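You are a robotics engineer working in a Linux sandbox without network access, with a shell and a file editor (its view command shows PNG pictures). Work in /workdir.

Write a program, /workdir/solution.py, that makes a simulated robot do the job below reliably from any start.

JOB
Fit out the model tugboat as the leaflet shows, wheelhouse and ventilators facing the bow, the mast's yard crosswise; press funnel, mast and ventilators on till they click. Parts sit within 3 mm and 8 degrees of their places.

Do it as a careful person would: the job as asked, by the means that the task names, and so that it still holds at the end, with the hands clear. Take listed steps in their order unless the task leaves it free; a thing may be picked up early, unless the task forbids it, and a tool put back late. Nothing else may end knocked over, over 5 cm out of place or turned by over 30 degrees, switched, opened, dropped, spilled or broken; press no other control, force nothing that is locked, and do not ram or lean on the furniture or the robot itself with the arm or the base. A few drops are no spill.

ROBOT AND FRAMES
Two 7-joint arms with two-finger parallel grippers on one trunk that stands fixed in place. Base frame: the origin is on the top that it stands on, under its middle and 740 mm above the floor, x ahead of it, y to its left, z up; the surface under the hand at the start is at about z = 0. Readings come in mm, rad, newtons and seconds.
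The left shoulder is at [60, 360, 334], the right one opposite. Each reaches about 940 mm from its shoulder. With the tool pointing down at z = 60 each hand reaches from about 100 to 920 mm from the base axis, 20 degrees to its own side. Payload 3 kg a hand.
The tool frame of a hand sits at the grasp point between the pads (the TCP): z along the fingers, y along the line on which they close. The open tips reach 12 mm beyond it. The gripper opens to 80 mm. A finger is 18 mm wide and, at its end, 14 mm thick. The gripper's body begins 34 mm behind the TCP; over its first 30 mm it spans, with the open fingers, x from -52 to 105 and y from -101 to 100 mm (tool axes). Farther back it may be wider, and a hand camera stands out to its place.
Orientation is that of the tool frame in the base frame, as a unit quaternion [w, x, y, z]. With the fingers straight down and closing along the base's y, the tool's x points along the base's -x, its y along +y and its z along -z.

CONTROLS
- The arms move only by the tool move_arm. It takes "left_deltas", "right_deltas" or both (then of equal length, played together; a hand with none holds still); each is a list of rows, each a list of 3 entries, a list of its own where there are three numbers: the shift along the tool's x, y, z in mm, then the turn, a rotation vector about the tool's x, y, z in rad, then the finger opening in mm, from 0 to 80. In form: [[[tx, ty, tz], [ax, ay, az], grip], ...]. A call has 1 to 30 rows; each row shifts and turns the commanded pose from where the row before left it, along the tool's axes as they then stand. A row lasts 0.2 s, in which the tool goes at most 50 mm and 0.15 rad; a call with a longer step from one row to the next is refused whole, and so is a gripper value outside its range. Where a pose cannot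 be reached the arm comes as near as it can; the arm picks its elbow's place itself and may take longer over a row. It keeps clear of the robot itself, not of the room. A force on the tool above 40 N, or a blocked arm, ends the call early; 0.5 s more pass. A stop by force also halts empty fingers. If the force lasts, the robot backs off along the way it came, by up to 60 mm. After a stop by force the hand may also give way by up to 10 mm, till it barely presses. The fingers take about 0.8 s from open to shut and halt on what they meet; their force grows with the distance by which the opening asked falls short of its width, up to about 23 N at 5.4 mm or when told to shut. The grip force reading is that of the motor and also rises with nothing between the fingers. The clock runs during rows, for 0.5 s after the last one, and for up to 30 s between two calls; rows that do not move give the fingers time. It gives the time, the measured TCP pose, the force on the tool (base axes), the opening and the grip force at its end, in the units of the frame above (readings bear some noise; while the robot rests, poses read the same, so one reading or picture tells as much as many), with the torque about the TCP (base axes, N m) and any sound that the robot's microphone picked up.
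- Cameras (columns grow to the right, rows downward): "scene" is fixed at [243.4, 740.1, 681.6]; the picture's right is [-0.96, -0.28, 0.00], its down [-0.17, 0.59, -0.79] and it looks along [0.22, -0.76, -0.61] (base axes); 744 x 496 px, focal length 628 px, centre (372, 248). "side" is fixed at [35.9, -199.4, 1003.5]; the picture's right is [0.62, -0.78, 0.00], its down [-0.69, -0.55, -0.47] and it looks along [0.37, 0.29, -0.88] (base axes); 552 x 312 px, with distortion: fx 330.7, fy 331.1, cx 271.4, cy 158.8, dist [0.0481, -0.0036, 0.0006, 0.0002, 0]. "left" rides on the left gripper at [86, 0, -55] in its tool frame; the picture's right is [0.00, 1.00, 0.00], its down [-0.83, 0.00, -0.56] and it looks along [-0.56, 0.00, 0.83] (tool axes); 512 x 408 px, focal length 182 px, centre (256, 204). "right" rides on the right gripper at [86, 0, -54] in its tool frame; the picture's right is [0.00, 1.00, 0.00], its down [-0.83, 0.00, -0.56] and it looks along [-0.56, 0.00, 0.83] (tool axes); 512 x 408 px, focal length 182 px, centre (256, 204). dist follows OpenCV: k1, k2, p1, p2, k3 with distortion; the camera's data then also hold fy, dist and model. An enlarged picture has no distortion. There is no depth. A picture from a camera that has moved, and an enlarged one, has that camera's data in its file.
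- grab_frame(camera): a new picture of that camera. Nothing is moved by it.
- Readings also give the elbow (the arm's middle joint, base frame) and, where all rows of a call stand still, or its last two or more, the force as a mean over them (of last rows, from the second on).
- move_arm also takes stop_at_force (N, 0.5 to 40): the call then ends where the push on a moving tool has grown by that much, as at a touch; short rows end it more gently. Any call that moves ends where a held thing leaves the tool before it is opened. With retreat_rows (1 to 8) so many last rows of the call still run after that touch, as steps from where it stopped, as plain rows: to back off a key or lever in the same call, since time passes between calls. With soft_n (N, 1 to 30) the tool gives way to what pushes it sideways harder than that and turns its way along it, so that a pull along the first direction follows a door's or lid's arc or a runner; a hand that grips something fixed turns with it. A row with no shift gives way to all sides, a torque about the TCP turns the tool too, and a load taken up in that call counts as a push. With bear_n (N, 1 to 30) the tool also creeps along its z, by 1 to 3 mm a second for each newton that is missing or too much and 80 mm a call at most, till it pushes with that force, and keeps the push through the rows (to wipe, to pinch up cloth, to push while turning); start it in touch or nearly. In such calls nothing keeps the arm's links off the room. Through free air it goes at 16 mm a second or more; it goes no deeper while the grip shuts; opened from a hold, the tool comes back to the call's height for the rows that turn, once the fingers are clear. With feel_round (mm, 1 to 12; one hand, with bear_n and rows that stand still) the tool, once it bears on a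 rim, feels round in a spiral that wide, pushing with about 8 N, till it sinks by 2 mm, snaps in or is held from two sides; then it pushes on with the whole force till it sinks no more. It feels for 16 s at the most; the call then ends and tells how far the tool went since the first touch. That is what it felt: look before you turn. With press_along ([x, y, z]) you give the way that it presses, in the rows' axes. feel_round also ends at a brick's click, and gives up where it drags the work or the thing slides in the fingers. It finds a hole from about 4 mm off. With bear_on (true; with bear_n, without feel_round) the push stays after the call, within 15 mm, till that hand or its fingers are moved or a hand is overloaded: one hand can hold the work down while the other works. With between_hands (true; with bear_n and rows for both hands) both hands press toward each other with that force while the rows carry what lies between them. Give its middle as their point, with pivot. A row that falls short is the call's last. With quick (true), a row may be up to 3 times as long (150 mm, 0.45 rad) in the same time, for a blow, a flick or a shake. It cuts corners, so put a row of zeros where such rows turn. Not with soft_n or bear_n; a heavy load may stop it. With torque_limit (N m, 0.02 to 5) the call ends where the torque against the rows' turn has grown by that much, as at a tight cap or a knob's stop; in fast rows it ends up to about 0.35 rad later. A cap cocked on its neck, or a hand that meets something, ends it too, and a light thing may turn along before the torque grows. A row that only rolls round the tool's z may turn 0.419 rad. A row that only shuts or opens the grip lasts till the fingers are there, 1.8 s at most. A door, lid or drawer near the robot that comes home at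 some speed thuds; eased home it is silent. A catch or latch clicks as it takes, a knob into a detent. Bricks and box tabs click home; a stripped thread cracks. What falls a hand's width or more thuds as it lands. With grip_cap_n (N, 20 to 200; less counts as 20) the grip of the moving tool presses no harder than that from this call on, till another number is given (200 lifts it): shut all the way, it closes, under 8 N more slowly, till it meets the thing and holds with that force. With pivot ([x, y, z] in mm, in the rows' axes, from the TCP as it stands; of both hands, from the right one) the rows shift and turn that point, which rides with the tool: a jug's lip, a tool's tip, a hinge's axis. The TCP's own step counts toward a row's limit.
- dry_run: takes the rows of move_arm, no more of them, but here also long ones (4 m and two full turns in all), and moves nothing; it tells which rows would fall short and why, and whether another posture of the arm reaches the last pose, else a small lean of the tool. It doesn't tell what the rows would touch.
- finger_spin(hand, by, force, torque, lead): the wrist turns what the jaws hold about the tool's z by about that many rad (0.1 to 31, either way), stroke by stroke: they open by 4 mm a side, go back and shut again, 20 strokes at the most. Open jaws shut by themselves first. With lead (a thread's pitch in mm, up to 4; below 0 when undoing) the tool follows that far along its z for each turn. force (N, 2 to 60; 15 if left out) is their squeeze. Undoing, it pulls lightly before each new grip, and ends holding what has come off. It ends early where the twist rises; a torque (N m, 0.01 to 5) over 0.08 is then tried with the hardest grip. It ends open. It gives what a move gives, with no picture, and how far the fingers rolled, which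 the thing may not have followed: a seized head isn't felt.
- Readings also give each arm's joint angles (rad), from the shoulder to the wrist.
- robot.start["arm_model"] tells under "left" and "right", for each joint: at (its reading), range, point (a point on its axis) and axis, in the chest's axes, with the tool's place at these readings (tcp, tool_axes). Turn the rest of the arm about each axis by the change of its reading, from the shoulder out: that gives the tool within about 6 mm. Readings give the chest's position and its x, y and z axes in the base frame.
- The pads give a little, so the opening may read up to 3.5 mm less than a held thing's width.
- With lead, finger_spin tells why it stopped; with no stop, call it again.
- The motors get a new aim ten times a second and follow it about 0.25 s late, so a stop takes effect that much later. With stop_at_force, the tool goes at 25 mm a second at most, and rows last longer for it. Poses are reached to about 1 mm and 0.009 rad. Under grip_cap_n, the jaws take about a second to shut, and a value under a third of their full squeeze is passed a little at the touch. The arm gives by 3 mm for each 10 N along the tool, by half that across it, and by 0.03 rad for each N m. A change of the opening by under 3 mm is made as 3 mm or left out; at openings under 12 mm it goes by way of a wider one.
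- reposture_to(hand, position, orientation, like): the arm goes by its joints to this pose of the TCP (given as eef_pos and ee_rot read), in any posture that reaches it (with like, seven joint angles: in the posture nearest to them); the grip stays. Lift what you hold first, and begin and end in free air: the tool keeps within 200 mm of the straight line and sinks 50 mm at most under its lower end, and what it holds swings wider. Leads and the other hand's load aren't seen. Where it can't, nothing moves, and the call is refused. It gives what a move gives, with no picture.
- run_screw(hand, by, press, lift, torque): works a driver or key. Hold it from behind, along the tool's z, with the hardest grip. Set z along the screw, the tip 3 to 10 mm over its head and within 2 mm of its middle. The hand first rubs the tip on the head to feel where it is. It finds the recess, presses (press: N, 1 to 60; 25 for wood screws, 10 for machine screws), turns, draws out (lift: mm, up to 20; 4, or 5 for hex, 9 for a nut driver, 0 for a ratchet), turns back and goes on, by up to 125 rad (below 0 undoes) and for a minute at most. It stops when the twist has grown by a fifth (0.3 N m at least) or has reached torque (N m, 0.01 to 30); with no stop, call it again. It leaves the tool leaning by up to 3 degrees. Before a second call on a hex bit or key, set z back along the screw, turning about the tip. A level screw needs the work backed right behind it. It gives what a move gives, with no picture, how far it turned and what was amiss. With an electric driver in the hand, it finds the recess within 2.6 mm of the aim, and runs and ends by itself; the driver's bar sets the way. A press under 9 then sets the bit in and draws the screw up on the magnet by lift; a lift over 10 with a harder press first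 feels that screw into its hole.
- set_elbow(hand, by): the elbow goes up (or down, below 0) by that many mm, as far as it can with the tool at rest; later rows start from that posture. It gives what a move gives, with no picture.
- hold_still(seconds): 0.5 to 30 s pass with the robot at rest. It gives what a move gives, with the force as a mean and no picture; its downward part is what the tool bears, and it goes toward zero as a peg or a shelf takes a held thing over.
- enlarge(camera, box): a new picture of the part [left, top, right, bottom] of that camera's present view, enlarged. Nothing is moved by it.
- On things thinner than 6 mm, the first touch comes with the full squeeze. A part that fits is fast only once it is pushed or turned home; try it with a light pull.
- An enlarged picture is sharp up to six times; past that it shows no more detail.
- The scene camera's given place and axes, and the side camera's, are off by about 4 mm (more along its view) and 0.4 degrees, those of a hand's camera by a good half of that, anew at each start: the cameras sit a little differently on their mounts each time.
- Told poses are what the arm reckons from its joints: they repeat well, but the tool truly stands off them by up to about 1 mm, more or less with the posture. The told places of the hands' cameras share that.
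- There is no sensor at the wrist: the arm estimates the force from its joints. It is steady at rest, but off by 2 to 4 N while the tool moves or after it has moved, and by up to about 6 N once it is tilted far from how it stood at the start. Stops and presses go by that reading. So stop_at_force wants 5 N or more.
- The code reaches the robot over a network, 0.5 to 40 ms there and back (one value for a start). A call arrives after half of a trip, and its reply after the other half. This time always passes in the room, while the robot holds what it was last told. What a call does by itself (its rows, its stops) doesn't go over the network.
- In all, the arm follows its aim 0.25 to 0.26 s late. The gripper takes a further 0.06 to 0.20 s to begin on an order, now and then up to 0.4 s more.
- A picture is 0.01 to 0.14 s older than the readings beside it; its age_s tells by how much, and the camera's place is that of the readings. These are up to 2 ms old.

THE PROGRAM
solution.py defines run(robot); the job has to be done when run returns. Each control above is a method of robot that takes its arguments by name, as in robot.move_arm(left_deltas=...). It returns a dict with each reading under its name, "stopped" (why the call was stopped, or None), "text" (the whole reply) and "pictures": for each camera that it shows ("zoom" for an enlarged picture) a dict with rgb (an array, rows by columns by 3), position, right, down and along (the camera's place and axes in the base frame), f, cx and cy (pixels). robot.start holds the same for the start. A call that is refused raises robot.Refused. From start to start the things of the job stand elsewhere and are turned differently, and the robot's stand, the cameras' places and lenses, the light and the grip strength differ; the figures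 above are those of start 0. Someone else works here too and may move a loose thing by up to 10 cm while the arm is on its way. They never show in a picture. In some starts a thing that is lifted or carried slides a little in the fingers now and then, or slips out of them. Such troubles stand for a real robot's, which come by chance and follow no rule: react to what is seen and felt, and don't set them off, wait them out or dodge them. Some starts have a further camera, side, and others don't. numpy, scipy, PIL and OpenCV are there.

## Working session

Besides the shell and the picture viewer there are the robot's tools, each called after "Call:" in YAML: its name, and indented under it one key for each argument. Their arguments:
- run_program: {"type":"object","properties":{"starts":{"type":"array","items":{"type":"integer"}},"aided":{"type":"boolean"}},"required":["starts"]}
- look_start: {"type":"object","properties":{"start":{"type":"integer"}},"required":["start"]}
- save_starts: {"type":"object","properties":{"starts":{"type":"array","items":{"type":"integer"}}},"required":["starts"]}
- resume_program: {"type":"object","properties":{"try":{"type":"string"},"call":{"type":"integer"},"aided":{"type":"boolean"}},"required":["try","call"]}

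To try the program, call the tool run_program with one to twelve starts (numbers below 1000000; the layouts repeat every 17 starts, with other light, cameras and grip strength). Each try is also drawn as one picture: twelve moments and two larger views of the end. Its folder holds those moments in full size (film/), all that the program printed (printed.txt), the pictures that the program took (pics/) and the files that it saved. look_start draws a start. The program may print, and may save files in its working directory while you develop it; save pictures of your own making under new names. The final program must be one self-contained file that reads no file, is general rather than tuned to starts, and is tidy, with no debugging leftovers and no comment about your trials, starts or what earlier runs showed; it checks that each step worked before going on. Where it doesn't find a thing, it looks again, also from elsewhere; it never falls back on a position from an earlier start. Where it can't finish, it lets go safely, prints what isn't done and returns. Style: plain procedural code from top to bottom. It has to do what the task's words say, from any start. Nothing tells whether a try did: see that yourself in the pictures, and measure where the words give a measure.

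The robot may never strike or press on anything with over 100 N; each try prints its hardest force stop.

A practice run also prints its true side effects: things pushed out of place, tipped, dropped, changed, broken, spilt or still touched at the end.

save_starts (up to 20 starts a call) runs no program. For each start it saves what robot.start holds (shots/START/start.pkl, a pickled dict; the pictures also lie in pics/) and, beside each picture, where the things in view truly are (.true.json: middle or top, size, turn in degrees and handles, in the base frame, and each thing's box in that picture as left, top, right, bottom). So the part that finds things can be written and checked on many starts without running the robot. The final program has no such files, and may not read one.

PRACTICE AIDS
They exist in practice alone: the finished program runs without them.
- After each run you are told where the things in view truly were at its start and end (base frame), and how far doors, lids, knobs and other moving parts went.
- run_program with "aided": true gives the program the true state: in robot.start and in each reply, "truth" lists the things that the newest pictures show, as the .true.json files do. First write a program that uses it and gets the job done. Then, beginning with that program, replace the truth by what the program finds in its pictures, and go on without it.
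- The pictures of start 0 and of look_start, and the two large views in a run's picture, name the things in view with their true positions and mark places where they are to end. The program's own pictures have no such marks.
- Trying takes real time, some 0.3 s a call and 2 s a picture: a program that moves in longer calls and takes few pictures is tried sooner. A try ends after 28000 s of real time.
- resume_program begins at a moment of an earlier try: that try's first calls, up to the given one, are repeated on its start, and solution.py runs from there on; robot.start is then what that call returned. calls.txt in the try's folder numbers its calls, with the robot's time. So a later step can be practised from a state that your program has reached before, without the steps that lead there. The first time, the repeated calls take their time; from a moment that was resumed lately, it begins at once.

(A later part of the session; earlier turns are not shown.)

View /tmp/m.png

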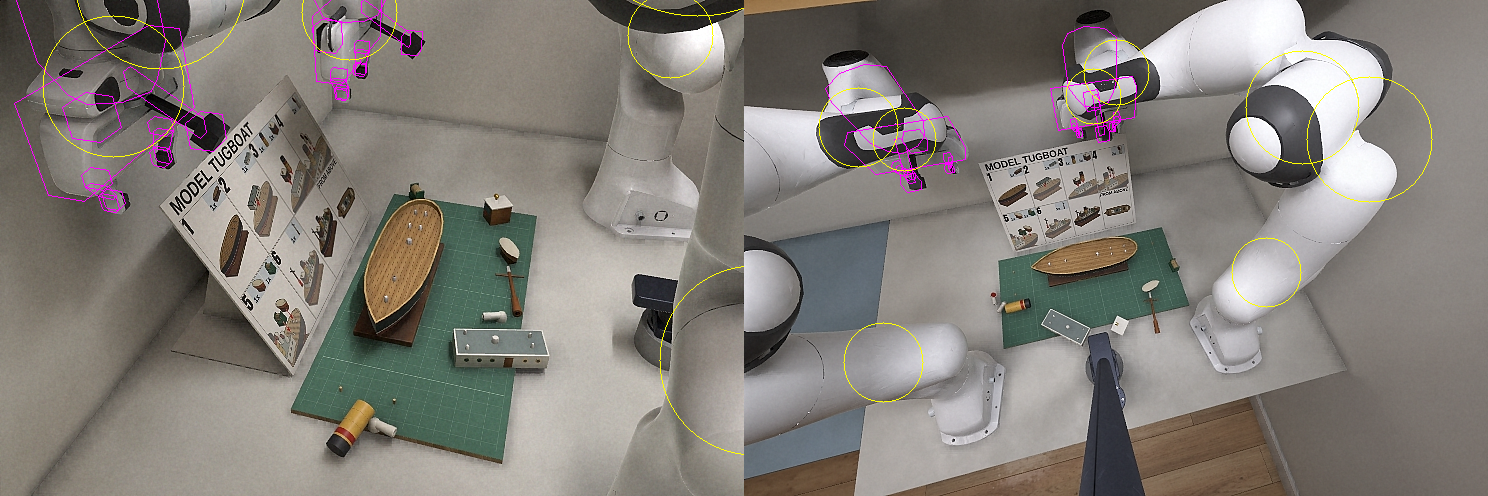

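```bash
cd /workdir; ls; ls src dev runs; wc -l src/*.py
```

```text
dev
pics
runs
shots
solution.py
src
start0
dev:
ba.py
base.py
cal1.py
cal_f.py
det.py
dims.py
grid.py
kin0.py
lib.py
mont.py
mounts.pkl
ortho.py
poses.pkl
run_ba.py

runs:
002_start1
003_start0
004_start0
005_start0
006_start0
007_start0
007_start1
007_start10
007_start11
007_start2
007_start3
007_start4
007_start5
007_start6
007_start7
007_start8
007_start9
008_start12
008_start13
008_start14
008_start15
008_start16
009_start0
009_start1
009_start2

src:
00_head.py
10_solid.py
20_models.py
25_room.py
30_fit.py
40_find.py
   64 src/00_head.py
   77 src/10_solid.py
  106 src/20_models.py
   16 src/25_room.py
  107 src/30_fit.py
  192 src/40_find.py
  562 total
```

```bash
cd /workdir; cat src/00_head.py src/10_solid.py src/20_models.py src/25_room.py
```

```text
"""Fits out the model tugboat in the order of its leaflet.

Lengths are in mm, angles in degrees unless they are joint angles. A pose is a 4x4 matrix.
The frame of the hull and of every part has x toward the bow, y to port and z up, with the
origin in the middle of the deck or of the part's underside.
"""
import cv2
import numpy as np
from scipy.spatial import ConvexHull
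from scipy.spatial.transform import Rotation


# ---------------------------------------------------------------- poses

X, Y, Z = np.eye(3)


def unit(v):
    v = np.asarray(v, float)
    return v / np.maximum(np.linalg.norm(v, axis=-1, keepdims=True), 1e-9)


def frame(rot, place):
    pose = np.eye(4)
    pose[:3, :3], pose[:3, 3] = rot, place
    return pose


def shift(x, y, z):
    return frame(np.eye(3), (x, y, z))


def turn(axis, degrees):
    return frame(Rotation.from_rotvec(unit(axis) * np.radians(degrees)).as_matrix(), (0, 0, 0))


def inverse(pose):
    return frame(pose[:3, :3].T, -pose[:3, :3].T @ pose[:3, 3])


def carry(pose, points):
    return np.asarray(points, float) @ pose[:3, :3].T + pose[:3, 3]


def rotvec(rot):
    return Rotation.from_matrix(rot).as_rotvec()


def angle_between(a, b):
    return np.degrees(np.arccos(np.clip(unit(a) @ unit(b), -1, 1)))


def swing(a, b):
    """The shortest turn that takes direction a to direction b."""
    axis = np.cross(unit(a), unit(b))
    return turn(axis if np.linalg.norm(axis) > 1e-6 else np.cross(a, (0.6, 0.8, 0)), angle_between(a, b))


def nudged(pose, step, about):
    """The pose shifted by step[:3] and turned by the rotation vector step[3:] about a point."""
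    rot = Rotation.from_rotvec(step[3:]).as_matrix()
    return frame(rot, about - rot @ about + step[:3]) @ pose


# ---------------------------------------------------------------- solids made of convex pieces

def box(paint, xs, ys, zs, bevel=0):
    corners = np.array([(x, y, z) for x in xs for y in ys for z in zs], float)
    inward = bevel * np.sign(corners.mean(0) - corners)
    return paint, np.concatenate([corners + inward * (1 - axis) for axis in np.eye(3)]) if bevel else corners


def lathe(paint, profile, pose=np.eye(4), sides=20):
    """A piece that is round about z; the profile lists (z, radius)."""
    around = np.arange(sides) * 2 * np.pi / sides
    return paint, carry(pose, [(r * np.cos(a), r * np.sin(a), z) for z, r in profile for a in around])


def peg(paint, place, radius, height=8):
    return lathe(paint, [(0, radius), (height - 1.8, radius), (height, radius - 1.2)], shift(*place), 16)


def solid(pieces):
    """The bounding planes of all pieces in one array, and where each piece begins in it."""
    planes = [np.unique(ConvexHull(points).equations.round(4), axis=0) for _, points in pieces]
    corners = np.concatenate([points for _, points in pieces])
    middle = (corners.min(0) + corners.max(0)) / 2
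    return dict(planes=np.concatenate(planes), first=np.cumsum([0] + [len(p) for p in planes[:-1]]),
                corners=corners, middle=middle, radius=np.linalg.norm(corners - middle, axis=1).max())


def distances(body, points):
    """How far each point lies outside each piece; below 0 inside."""
    return np.maximum.reduceat(points @ body["planes"][:, :3].T + body["planes"][:, 3], body["first"], axis=1)


def hidden(body, eye, points, margin):
    """Whether the body, grown by the margin, stands between the eye and each point."""
    normals, rays = body["planes"][:, :3], points - eye
    slope = rays @ normals.T
    cut = (margin - normals @ eye - body["planes"][:, 3]) / np.where(np.abs(slope) < 1e-9, 1e-9, slope)
    enter = np.maximum.reduceat(np.where(slope < 0, cut, 0), body["first"], axis=1)
    leave = np.minimum.reduceat(np.where(slope < 0, 9, cut), body["first"], axis=1)
    return ((enter < leave) & (enter < 1 - 0.4 / np.linalg.norm(rays, axis=1, keepdims=True))).any(1)


def edge_points(a, b, spacing):
    count = max(1, round(np.linalg.norm(b - a) / spacing))
    return a + np.outer((np.arange(count) + 0.5) / count, b - a), np.linalg.norm(b - a) / count


def model(pieces, spacing):
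    """A solid with points along its edges and over its skin, for matching it to pictures."""
    body, edges, skin = solid(pieces), [], []
    dice = np.random.default_rng(0)
    for index, (paint, points) in enumerate(pieces):
        hull = ConvexHull(points)
        normals = hull.equations[:, :3]
        for face, corners in enumerate(hull.simplices):
            for k, other in enumerate(hull.neighbors[face]):
                if other > face and normals[face] @ normals[other] < 0.9995:
                    a, b = points[np.delete(corners, k)]
                    spots, length = edge_points(a, b, spacing)
                    edges += [(*p, *unit(b - a), *normals[face], *normals[other], length, index) for p in spots]
            a, b, c = points[corners]
            count = int(np.linalg.norm(np.cross(b - a, c - a)) / 2 / spacing ** 2 + dice.random())
            skin += [(*(w @ (a, b, c)), *normals[face], PAINTS.index(paint), index)
                     for w in dice.dirichlet((1, 1, 1), count)]
    edges, skin = dice.permutation(edges), dice.permutation(skin)
    edges = edges[distances(body, edges[:, :3]).min(1) > -0.04]
    skin = skin[distances(body, skin[:, :3] + 0.05 * skin[:, 3:6]).min(1) > 0]
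    paint = skin[:, 6].astype(int)
    skin = skin[np.argsort(dice.random(len(skin)) * np.bincount(paint)[paint] ** 0.5)]  # rare paints come early
    same_paint = np.array([[a == b and i != j for j, (b, _) in enumerate(pieces)] for i, (a, _) in enumerate(pieces)])
    joint = ((distances(body, edges[:, :3]) < 0.04) & same_paint[edges[:, 13].astype(int)]).any(1)
    crease = ((edges[:, 6:9] * edges[:, 9:12]).sum(1) < 0.6) & ~joint
    return dict(body, edge=edges[:, :3], along=edges[:, 3:6], side_a=edges[:, 6:9], side_b=edges[:, 9:12],
                length=edges[:, 12], piece=edges[:, 13].astype(int), crease=crease, joint=joint,
                skin=skin[:, :3], normal=skin[:, 3:6], paint=skin[:, 6].astype(int))


# ---------------------------------------------------------------- the kit and the gripper

# Each paint as log(red/green), log(blue/green) and log(brightness), taken against the green board.
TINTS = dict(white=(0.35, 0.11, 0.7), cream=(0.37, 0.04, 0.7), slate=(0.25, 0.13, 0.35), steel=(0.38, 0.1, 0.45),
             glass=(0.22, 0.05, -0.7), black=(0.35, 0.13, -0.6), yellow=(0.56, -0.54, 0.3), brass=(0.5, -0.4, 0.25),
             red=(1.3, -0.05, -0.25), orange=(0.97, -0.7, -0.1), brown=(0.67, -0.26, -0.35), rope=(0.48, -0.19, 0.2),
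             green=(-0.05, -0.12, -0.5), deck=(0.59, -0.27, 0.23), board=(0, 0, 0))
PAINTS = list(TINTS)
ALONG_X, ALONG_Y = turn(Y, 90), turn(X, -90)
SIDES = (1, -1)
DECK_HEIGHT, BOARD_HEIGHT = 76, 9


def outline(stations):
    """A closed boat-shaped outline from (place along, half breadth) pairs."""
    half = np.array(stations, float)
    return np.r_[half, half[-2:0:-1] * (1, -1)]


def layer(points, scale, z):
    return np.c_[points * scale, np.full(len(points), z)]


def hull_pieces():
    rim = outline([(-161, 0), (-157, 13.95), (-145.1, 26.5), (-125.9, 36.5), (-100.5, 43.35), (-69.9, 47.05),
                   (-35.8, 48.4), (0, 48.5), (35.8, 47.55), (69.9, 43), (100.4, 34.35), (125.8, 23),
                   (145.3, 11.3), (161.1, 0)])
    pieces = [("deck", np.r_[layer(rim, 1, 0), layer(rim, 0.962, -16)])]
    for k in range(len(rim)):
        span = rim[[k - 1, k]]
        pieces.append(("deck", np.concatenate([layer(span, s, z) for s in (1, (0.974, 0.945)) for z in (0, 8)])))
    pieces += [peg("steel", (x, 9 * s, 0), 2.5) for x in (-122, -80) for s in SIDES]
    return pieces + [peg("steel", (-38, 0, 0), 4.5), peg("steel", (58, 0, 0), 3), peg("steel", (106, 0, 0), 3, 9)]


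def deckhouse_pieces():
    pieces = [box("white", (-65, 65), (-26, 26), (0, 25.9), 1.5), box("slate", (-62.5, 62.5), (-23.5, 23.5), (25, 26)),
              box("brown", (3, 15), (-26.2, 26.2), (2, 22)), peg("white", (-8, 0, 26), 5, 9)]
    pieces += [peg("white", (x, y * s, 26), 2.5) for x, y in ((43, 10), (-49, 15)) for s in SIDES]
    return pieces + [lathe("glass", [(-26.3, 3.7), (26.3, 3.7)], shift(x, 0, 16) @ ALONG_Y, 12)
                     for x in (-50, -32, -14, 32, 50)]


def wheelhouse_pieces():
    pieces = [box("brown", (-16.9, 16.9), (-19.9, 19.9), (0, 36)), box("white", (-18.5, 18.5), (-21.5, 21.5), (36, 38.5)),
              lathe("brass", [(5.7, 2), (7.7, 4), (13.7, 4)], shift(0, 0, 45) @ ALONG_X, 12)]
    pieces += [box("glass", (x, x + 10), (-20.2, 20.2), (20, 32)) for x in (-9, 4)]
    return pieces + [box("glass", (16, 17.2), (y - 4.8, y + 4.8), (20, 32)) for y in (-11.5, 0, 11.5)]


def winch_pieces():
    return [box("green", (-10.9, 10.9), (-16.9, 16.9), (0, 10.6)),
            lathe("rope", [(-12.9, 7.9), (12.9, 7.9)], shift(0, 0, 20.6) @ ALONG_Y),
            *[box("green", (-8.9, 8.9), (13.1 * s, 17 * s), (9.6, 29.7), 1.2) for s in SIDES]]


def lifeboat_pieces():
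    plan = outline([(-30, 0), (-27.7, 5.9), (-21.2, 10), (-11.5, 11.8), (0, 12), (11.5, 11.1), (21.2, 7.3),
                    (27.7, 2.45), (30.1, 0)])[:, ::-1]
    return [box("brown", (-7.9, 7.9), (-16, 16), (0, 10.6)),
            ("orange", np.r_[layer(plan, (0.33, 0.73), 9.8), layer(plan, (0.7, 0.9), 13.7), layer(plan, 1, 24)]),
            ("cream", np.r_[layer(plan, 1, 24), layer(plan, (0.6, 0.87), 27)])]


def funnel_pieces():
    bands = (("yellow", 0, 55, 14), ("red", 44, 52, 14.1), ("black", 55, 68, 14.05), ("black", -0.1, 1, 5.3))
    return [lathe(paint, [(low, radius), (high, radius)], sides=32) for paint, low, high, radius in bands]


def vent_pieces():
    head = shift(0, 0, 29) @ ALONG_X
    return [lathe("white", [(0, 6.55), (9.7, 6.55), (11.6, 6.05)]), lathe("white", [(11.6, 6.05), (26, 6.05)]),
            lathe("white", [(-6.7, 2.1), (-4.2, 6), (1.9, 8.65), (8, 9.05)], head),
            lathe("red", [(7, 7.5), (8.1, 7.5)], head), lathe("black", [(-0.1, 2.8), (1, 2.8)])]


def mast_pieces():
    return [lathe("brown", [(0, 7.5), (10.3, 7.5), (14, 6.25)]), lathe("brown", [(14, 6.25), (34, 6.2), (38, 3.55)]),
            lathe("brown", [(38, 3.55), (104, 2.5)]), lathe("white", [(104, 3), (120, 2.5)]),
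            lathe("brown", [(-24, 1.5), (24, 1.5)], shift(0, 0, 96) @ ALONG_Y, 12), lathe("black", [(-0.1, 3.3), (1, 3.3)])]


def finger_pieces(gap):
    side = [(s * x, z) for s in SIDES for x, z in ((8.6, -5), (8.6, 9.9), (6.4, 12))]
    finger = [("black", [(x, y, z) for x, z in side for y in (0, 9.3)]),
              ("white", [(x, y, z) for x, z in side for y in (9.3, 14.2)]),
              ("steel", [(s * x, y, z) for s in SIDES
                         for x, y, z in ((8.6, 8, -5), (8.6, 14.2, -5), (10.4, 17.2, -22), (10.4, 25.4, -22))])]
    return [(paint, (np.array(points) + (0, gap / 2, 0)) * (1, s, 1)) for s in SIDES for paint, points in finger]


def hand_pieces(gap):
    """Fingers, palm, the box and the camera on it, and the wrist, in the tool frame."""
    stalk = [(x, y, z + dz) for x, z in ((20, -112), (90, -68)) for y in (-6, 6) for dz in (-8, 8)]
    return finger_pieces(gap) + [box("steel", (-10.5, 10.5), (s * (gap / 2 + 11), s * (gap / 2 + 25.4)), (-36, -22))
                                 for s in SIDES] + [
        box("white", (-19, 19), (-102, 102), (-125, -34)), box("black", (-52, -19), (-18, 18), (-80, -45)),
        box("black", (82, 106), (-14, 14), (-78, -52)), ("black", np.array(stalk, float)),
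        lathe("white", [(-230, 58), (-135, 58), (-100, 42)], sides=8)]


SHAPES = dict(hull=model(hull_pieces(), 3), deckhouse=model(deckhouse_pieces(), 2), wheelhouse=model(wheelhouse_pieces(), 1.5),
              winch=model(winch_pieces(), 1.2), lifeboat=model(lifeboat_pieces(), 1.2), funnel=model(funnel_pieces(), 1.5),
              vent=model(vent_pieces(), 1), mast=model(mast_pieces(), 1.2))


# ---------------------------------------------------------------- the room

BOARD_HALF = np.array([140, 275])
PLACES = {}  # poses of the board, the hull and the parts, as last seen


def room():
    """What stands round the board and has to be kept clear of: leaflet, walls, shelf, trunk and shoulders."""
    leaflet = [(x, y, z) for x, z in ((168, 0), (345, 275), (400, 275), (400, 0)) for y in (-285, 285)]
    furniture = [("", np.array(leaflet, float)), box("", (380, 900), (-900, 900), (0, 1200)),
                 box("", (-900, 900), (-900, -630), (0, 1200)), box("", (135, 900), (-900, 900), (690, 1200))]
    trunk = [lathe("", [(0, 55), (700, 55)], sides=8)]
    trunk += [lathe("", [(0, 100), (60, 80), (400, 75)], shift(45, 360 * s, 0), 8) for s in SIDES]
    return solid([(paint, carry(PLACES["board"], points)) for paint, points in furniture] + trunk)
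```

```bash
cd /workdir; cat src/30_fit.py src/40_find.py
```

```text
# ---------------------------------------------------------------- fitting a model to pictures

def project(view, points):
    """Pixel positions and depths of points."""
    local = carry(view["to_camera"], points)
    depth = np.maximum(local[..., 2], 1)
    return local[..., :2] * (view["f"] / depth)[..., None] + view["centre"], depth


def sample(image, spots):
    spots = spots.astype(np.float32)
    flat = spots.reshape(-1, spots.shape[-2], 2)
    values = cv2.remap(image, flat, None, cv2.INTER_LINEAR, borderMode=cv2.BORDER_REPLICATE)
    return values.reshape(spots.shape[:-1] + image.shape[2:])


def in_sight(shape, pose, view, points, others):
    """Whether points of a shape, given in its own frame, show in the picture."""
    world = carry(pose, points)
    spots, depth = project(view, world)
    seen = (depth > 20) & (spots > 3).all(1) & (spots < np.array(view["image"].shape[1::-1]) - 4).all(1)
    seen[seen] = ~hidden(shape, carry(inverse(pose), view["eye"]), points[seen], -0.03)
    for body, place in others + view["hands"]:
        back = inverse(place)
        seen[seen] = ~hidden(body, carry(back, view["eye"]), carry(back, world[seen]), 0.6)
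    return seen


def facing_edges(shape, eye):
    """The edge points that lie on the outline or on a crease turned to the eye."""
    rays = eye - shape["edge"]
    a, b = (rays * shape["side_a"]).sum(1) > 0, (rays * shape["side_b"]).sum(1) > 0
    return np.flatnonzero(((a != b) & ~shape["joint"]) | (a & b & shape["crease"]))


def visible_edges(shape, pose, view, others):
    chosen = facing_edges(shape, carry(inverse(pose), view["eye"]))[:700]
    return chosen[in_sight(shape, pose, view, shape["edge"][chosen], others)]


def across_edges(view, points, along):
    """For edge points: pixel position, pixel direction across the edge, and mm per pixel."""
    spots, depth = project(view, points)
    ahead = unit(project(view, points + 0.1 * along)[0] - spots)
    return spots, ahead[..., ::-1] * (1, -1), depth / view["f"]


def find_edges(view, spots, across, reach):
    """Looks across each edge point for the nearest clear edge: its offset in pixels and its clearness."""
    steps = np.arange(-int(reach) - 2, int(reach) + 3)
    line = spots[:, None] + steps[:, None] * across[:, None]
    beside = 1.5 * across[:, None, ::-1] * (1, -1)
    profile = sum(sample(view["image"], line + k * beside) for k in (-1, 0, 1)) / 3
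    slope = np.linalg.norm(profile[:, 2:] - profile[:, :-2], axis=2) / (profile.mean((1, 2))[:, None] + 60)
    before, here, after = slope[:, :-2], slope[:, 1:-1], slope[:, 2:]
    clear = here ** 2 / (here ** 2 + 0.05 ** 2) * (here >= before) * (here > after)
    best = (clear * np.exp(-(steps[2:-2] / reach) ** 2)).argmax(1)
    at = np.arange(len(best)), best
    between = 0.5 * (after[at] - before[at]) / np.maximum(2 * here[at] - before[at] - after[at], 1e-6)
    return steps[2:-2][best] + np.clip(between, -0.5, 0.5), clear[at]


def fit(shape, pose, views, others=(), reaches=(3, 2, 1, 0.6), leeway=(5, 10), freedom=np.eye(6), play=0.4):
    """Moves a shape till its edges lie on those of the pictures.

    reaches are the search widths in mm, leeway the expected error of the given pose in mm and
    degrees, freedom the allowed motions, play how far one picture may be off against another.
    Returns the pose and the share of the visible edges that the pictures bear out.
    """
    free, count = len(freedom), len(views)
    stiffness = np.diag(np.repeat((leeway[0], np.radians(leeway[1])), 3) ** -2.0)
    prior = np.diag(np.r_[np.zeros(free), np.full(2 * count, play ** -2.0)])
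    prior[:free, :free] = freedom @ stiffness @ freedom.T
    moved, share = np.zeros(free + 2 * count), 0.0
    for reach in reaches:
        chosen = [visible_edges(shape, pose, view, list(others)) for view in views]
        for _ in range(3):
            middle, rows = carry(pose, shape["middle"]), []
            for k, (view, pick) in enumerate(zip(views, chosen)):
                if len(pick) < 8:
                    continue
                points = carry(pose, shape["edge"][pick])
                spots, across, scale = across_edges(view, points, shape["along"][pick] @ pose[:3, :3].T)
                own = slice(free + 2 * k, free + 2 * k + 2)
                offset, clear = find_edges(view, spots + moved[own] / scale[:, None], across,
                                           max(2.5, reach / scale.mean()))
                slant = -(across * (spots - view["centre"])).sum(1) / view["f"]
                push = np.c_[across, slant] @ view["to_camera"][:3, :3]
                slopes = np.zeros((len(pick), len(moved)))
                slopes[:, :free] = np.c_[push, np.cross(points - middle, push)] @ freedom.T
                slopes[:, own] = across
                rows.append(np.c_[slopes, offset * scale, clear, shape["length"][pick], scale])
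            if not rows:
                return pose, 0.0
            rows = np.concatenate(rows)
            slopes, (error, clear, length, scale) = rows[:, :-4], rows[:, -4:].T
            spread, step = np.maximum(reach / 4, 0.7 * scale), np.zeros(len(moved))
            for _ in range(4):
                weight = clear * length / 3 / (spread ** 2 + (error - slopes @ step) ** 2)
                step = np.linalg.solve(slopes.T * weight @ slopes + prior, slopes.T @ (weight * error) - prior @ moved)
            moved += step
            pose = nudged(pose, step[:free] @ freedom, middle)
            near = np.exp(-((error - slopes @ step) / np.maximum(0.45, 1.2 * scale)) ** 2)
            share = (near * clear) @ length / length.sum()
    return pose, share


# ---------------------------------------------------------------- finding parts in pictures

def resting(kind, down):
    """The pose in which a part lies on the plane z = 0, its middle over the origin, with that side down."""
    shape = SHAPES[kind]
    faces = ConvexHull(shape["corners"] - shape["middle"]).equations
    face = faces[(faces[:, :3] @ unit(down) / -faces[:, 3]).argmax()]
    pose = shift(0, 0, -face[3]) @ swing(face[:3], -Z) @ shift(*-shape["middle"])
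    return shift(*-carry(pose, np.median(shape["skin"], 0) * (1, 1, 0.75))[:2], 0) @ pose


ALL_SIDES = (-Z, X, -X, Y, -Y, Z)
RESTS = {kind: [resting(kind, down) for down in downs] for kind, downs in dict(
    deckhouse=ALL_SIDES, wheelhouse=ALL_SIDES, winch=(-Z, X, Y, Z), lifeboat=(-Z, X, -X, Z), funnel=(X, -Z, Z),
    vent=(X, -X, Y, -Y, Y - X, -Y - X, -Z), mast=(X,)).items()}


# The paints that give a part away, and the size of their patches.
SIGNS = dict(deckhouse=dict(slate=18, white=14), wheelhouse=dict(brass=2, brown=8, white=12), winch=dict(rope=6, green=8),
             lifeboat=dict(cream=8, orange=5), funnel=dict(yellow=9), vent=dict(white=6, red=4), mast=dict(brown=5))


def on_level(view, spots, z):
    """The points at height z that pixels show."""
    rays = np.c_[(np.reshape(spots, (-1, 2)) - view["centre"]) / view["f"], np.ones(np.size(spots) // 2)]
    rays = rays @ view["to_camera"][:3, :3]
    return view["eye"] + rays * ((z - view["eye"][2]) / np.minimum(rays[:, 2], -0.01))[:, None]


def tints(image):
    logs = np.log(image + 4)
    return np.stack([logs[..., 0] - logs[..., 1], logs[..., 2] - logs[..., 1], logs.mean(-1)], -1)


def likeness(tint, paint):
    """From 0 to 1, how well tints agree with a paint's; shade counts for less than too much light."""
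    off = tint - np.float32(paint)
    leeway = 0.035 + 0.2 * np.linalg.norm(np.float32(paint)[..., :2] - np.float32(TINTS["white"][:2]), axis=-1)
    misfit = (off[..., 0] ** 2 + off[..., 1] ** 2) / leeway ** 2 + (off[..., 2] / np.where(off[..., 2] > 0, 0.3, 0.6)) ** 2
    return (1 / (1 + misfit / 3) ** 2).astype(np.float32)


def edge_maps(view, slack):
    """For eight directions, how clear an edge lies within slack pixels."""
    level = view["image"].mean(2) + 60
    gx, gy = (cv2.Sobel(view["image"], cv2.CV_32F, k, 1 - k) / 4 / level[..., None] for k in (1, 0))
    whole = (gx ** 2 + gy ** 2).sum(2) + 1e-6
    maps = []
    for angle in np.arange(8) * np.pi / 8:
        part = ((gx * np.float32(np.cos(angle)) + gy * np.float32(np.sin(angle))) ** 2).sum(2)
        clear = part / (part + 0.05 ** 2) * (part / whole) ** 3
        maps.append(cv2.GaussianBlur(cv2.dilate(clear, np.ones((slack, slack))), (0, 0), slack / 2))
    return np.array(maps)


def look_up(maps, layers, spots, slides):
    """The mean of the maps' values at the spots, for each slide of all spots together."""
    height, width = maps.shape[1:]
    columns = np.clip(spots[:, :1].round().astype(int) + slides[:, 0], 0, width - 1)
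    rows = np.clip(spots[:, 1:].round().astype(int) + slides[:, 1], 0, height - 1)
    return maps.ravel()[(layers[:, None] * height + rows) * width + columns].mean(0)


def facing_skin(shape, pose, view, count):
    rays = unit(carry(inverse(pose), view["eye"]) - shape["skin"][:5 * count])
    chosen = np.flatnonzero((rays * shape["normal"][:5 * count]).sum(1) > np.linspace(0.2, 0.9, 5 * count))
    return chosen[in_sight(shape, pose, view, shape["skin"][chosen], [])]


def guesses(kind, view, place, spread):
    """Tries every resting pose and heading of a part near a place; returns (score, pose) pairs, best first."""
    shape, found = SHAPES[kind], []
    centre, depth = project(view, place + (0, 0, 12))
    pixel = depth / view["f"]
    edges = edge_maps(view, max(2, round(2.5 / pixel)))
    paints = np.array([likeness(view["tint"], tint) for tint in TINTS.values()])
    steps = np.unique((np.arange(-spread, spread + 1, 1.8) / pixel).round().astype(int))
    slides = np.stack(np.meshgrid(steps, steps), -1).reshape(-1, 2)
    for rest in RESTS[kind]:
        for heading in np.linspace(0, 360, 4 * round(shape["radius"] / 2.8), endpoint=False):
            pose = shift(*place) @ turn(Z, heading) @ rest
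            pick = facing_edges(shape, carry(inverse(pose), view["eye"]))[:110]
            pick = pick[in_sight(shape, pose, view, shape["edge"][pick], [])]
            skin = facing_skin(shape, pose, view, 60)
            if len(pick) < 25 or len(skin) < 10:
                continue
            spots, across, _ = across_edges(view, carry(pose, shape["edge"][pick]), shape["along"][pick] @ pose[:3, :3].T)
            score = look_up(edges, (np.arctan2(across[:, 1], across[:, 0]) * 8 / np.pi).round().astype(int) % 8, spots, slides)
            score += 0.7 * look_up(paints, shape["paint"][skin], project(view, carry(pose, shape["skin"][skin]))[0], slides)
            moved = on_level(view, centre + slides[score.argmax()], place[2] + 12)[0] - place - (0, 0, 12)
            found.append((score.max(), shift(*moved) @ pose))
    return sorted(found, key=lambda guess: -guess[0])


def agreement(kind, pose, views, others=()):
    """From 0 to 1, how well the colours in the pictures agree with a part in that pose."""
    shape, marks = SHAPES[kind], [np.zeros(1)]
    for view in views:
        skin = facing_skin(shape, pose, view, 100)
        skin = skin[in_sight(shape, pose, view, shape["skin"][skin], list(others))]
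        if len(skin):
            seen = sample(view["tint"], project(view, carry(pose, shape["skin"][skin]))[0])
            marks.append(likeness(seen, np.array(list(TINTS.values()))[shape["paint"][skin]]))
    return np.concatenate(marks).mean()


def room_round(view, point):
    """How far a point lies inside a picture, in mm."""
    spot, depth = project(view, point)
    return min(*spot, *(view["image"].shape[1::-1] - spot)) * depth / view["f"]


def recognise(kind, views, place, spread, others):
    """The best match of a part that rests near a place, as (score from 0 to 2, pose)."""
    shape = SHAPES[kind]
    views = [view for view in views if room_round(view, place) > 0]
    if not views:
        return 0, None
    best_view = max(views, key=lambda v: v["f"] / project(v, place)[1] * min(1, room_round(v, place) / shape["radius"]))
    tried, matches = [], [(0, None)]
    for _, start in guesses(kind, best_view, place, spread):
        if len(tried) < 5 and all(gap_between(kind, start, pose) > 0.25 * shape["radius"] for pose in tried):
            tried.append(start)
            pose, share = fit(shape, start, views, others, (4, 3, 2, 1.5, 1), (3, 12), play=1)
            seen = min(1, shape["length"][visible_edges(shape, pose, best_view, others)].sum() / (4.5 * shape["radius"]))
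            matches.append((share * seen * agreement(kind, pose, views, others) ** 0.5, pose))
    return max(matches, key=lambda match: match[0])


def gap_between(kind, a, b):
    """How far the skin of a part in one pose is from itself in another, at the most."""
    points = SHAPES[kind]["skin"][:60]
    return np.linalg.norm(carry(a, points) - carry(b, points), axis=1).max()


def floor_at(point):
    inside = np.abs(carry(inverse(PLACES["board"]), point)[..., :2]) < BOARD_HALF
    return BOARD_HEIGHT * inside.all(-1)


def chart(view):
    """Marks in a view the free ground, the part of it that is table, and what has neither's colour."""
    height, width = view["image"].shape[:2]
    ground = on_level(view, np.mgrid[:height, :width][::-1].reshape(2, -1).T, BOARD_HEIGHT)
    outside = (np.abs(carry(inverse(PLACES["board"]), ground)[:, :2]) - BOARD_HALF).max(1).reshape(height, width)
    colour = np.linalg.norm(view["tint"][..., :2] - np.where(outside[..., None] < 0, 0, TINTS["white"][:2]), axis=2)
    view["free"] = (np.abs(outside) > 4) & (distances(room(), ground).min(1) > 10).reshape(height, width)
    view["table"] = outside > 0
    view["odd"] = np.clip(colour / 0.1 - 0.3, 0, 1).astype(np.float32)


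def peaks(view, hint, size):
    pixel = (view["eye"][2] - 20) / view["f"]
    hint = cv2.GaussianBlur(hint.astype(np.float32), (0, 0), size / pixel)
    for _ in range(4):
        _, strength, _, spot = cv2.minMaxLoc(hint)
        cv2.circle(hint, spot, int(25 / pixel), 0, -1)
        yield strength, on_level(view, spot, 20)[0]


def leads(kind, views, others):
    """Places where the pictures hint at a part, the likeliest first."""
    found, places = [], []
    for view in views:
        if "odd" not in view:
            chart(view)
        free = view["free"].astype(np.uint8)
        for body, pose in others:
            cv2.fillConvexPoly(free, cv2.convexHull(project(view, carry(pose, body["corners"]))[0].astype(np.int32)), 0)
        free = cv2.erode(free, np.ones((7, 7)))
        for paint, size in SIGNS[kind].items():
            found += peaks(view, free * view["odd"] * likeness(view["tint"], TINTS[paint]), size)
        if "white" in SIGNS[kind]:  # on the table a white part shows only by edges that run all ways
            edges = [cv2.GaussianBlur(edge * free * view["table"], (0, 0), 9 * view["f"] / view["eye"][2])
                     for edge in edge_maps(view, 1)]
            found += peaks(view, 8 * np.sort(edges, 0)[:5].mean(0), 1)
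    for strength, place in sorted(found, key=lambda lead: -lead[0]):
        if strength > 0.04 and all(np.linalg.norm(place - other) > 15 for other in places):
            places.append(place)
    return [np.r_[place[:2], floor_at(place)] for place in places]


def search(kind, views, others):
    """The pose of a loose part in the pictures, or None."""
    best = 0, None
    for place in leads(kind, views, others)[:10]:
        best = max(best, recognise(kind, views, place, 8 + 0.35 * SHAPES[kind]["radius"], others), key=lambda match: match[0])
        if best[0] > 0.6:
            break
    return best
```

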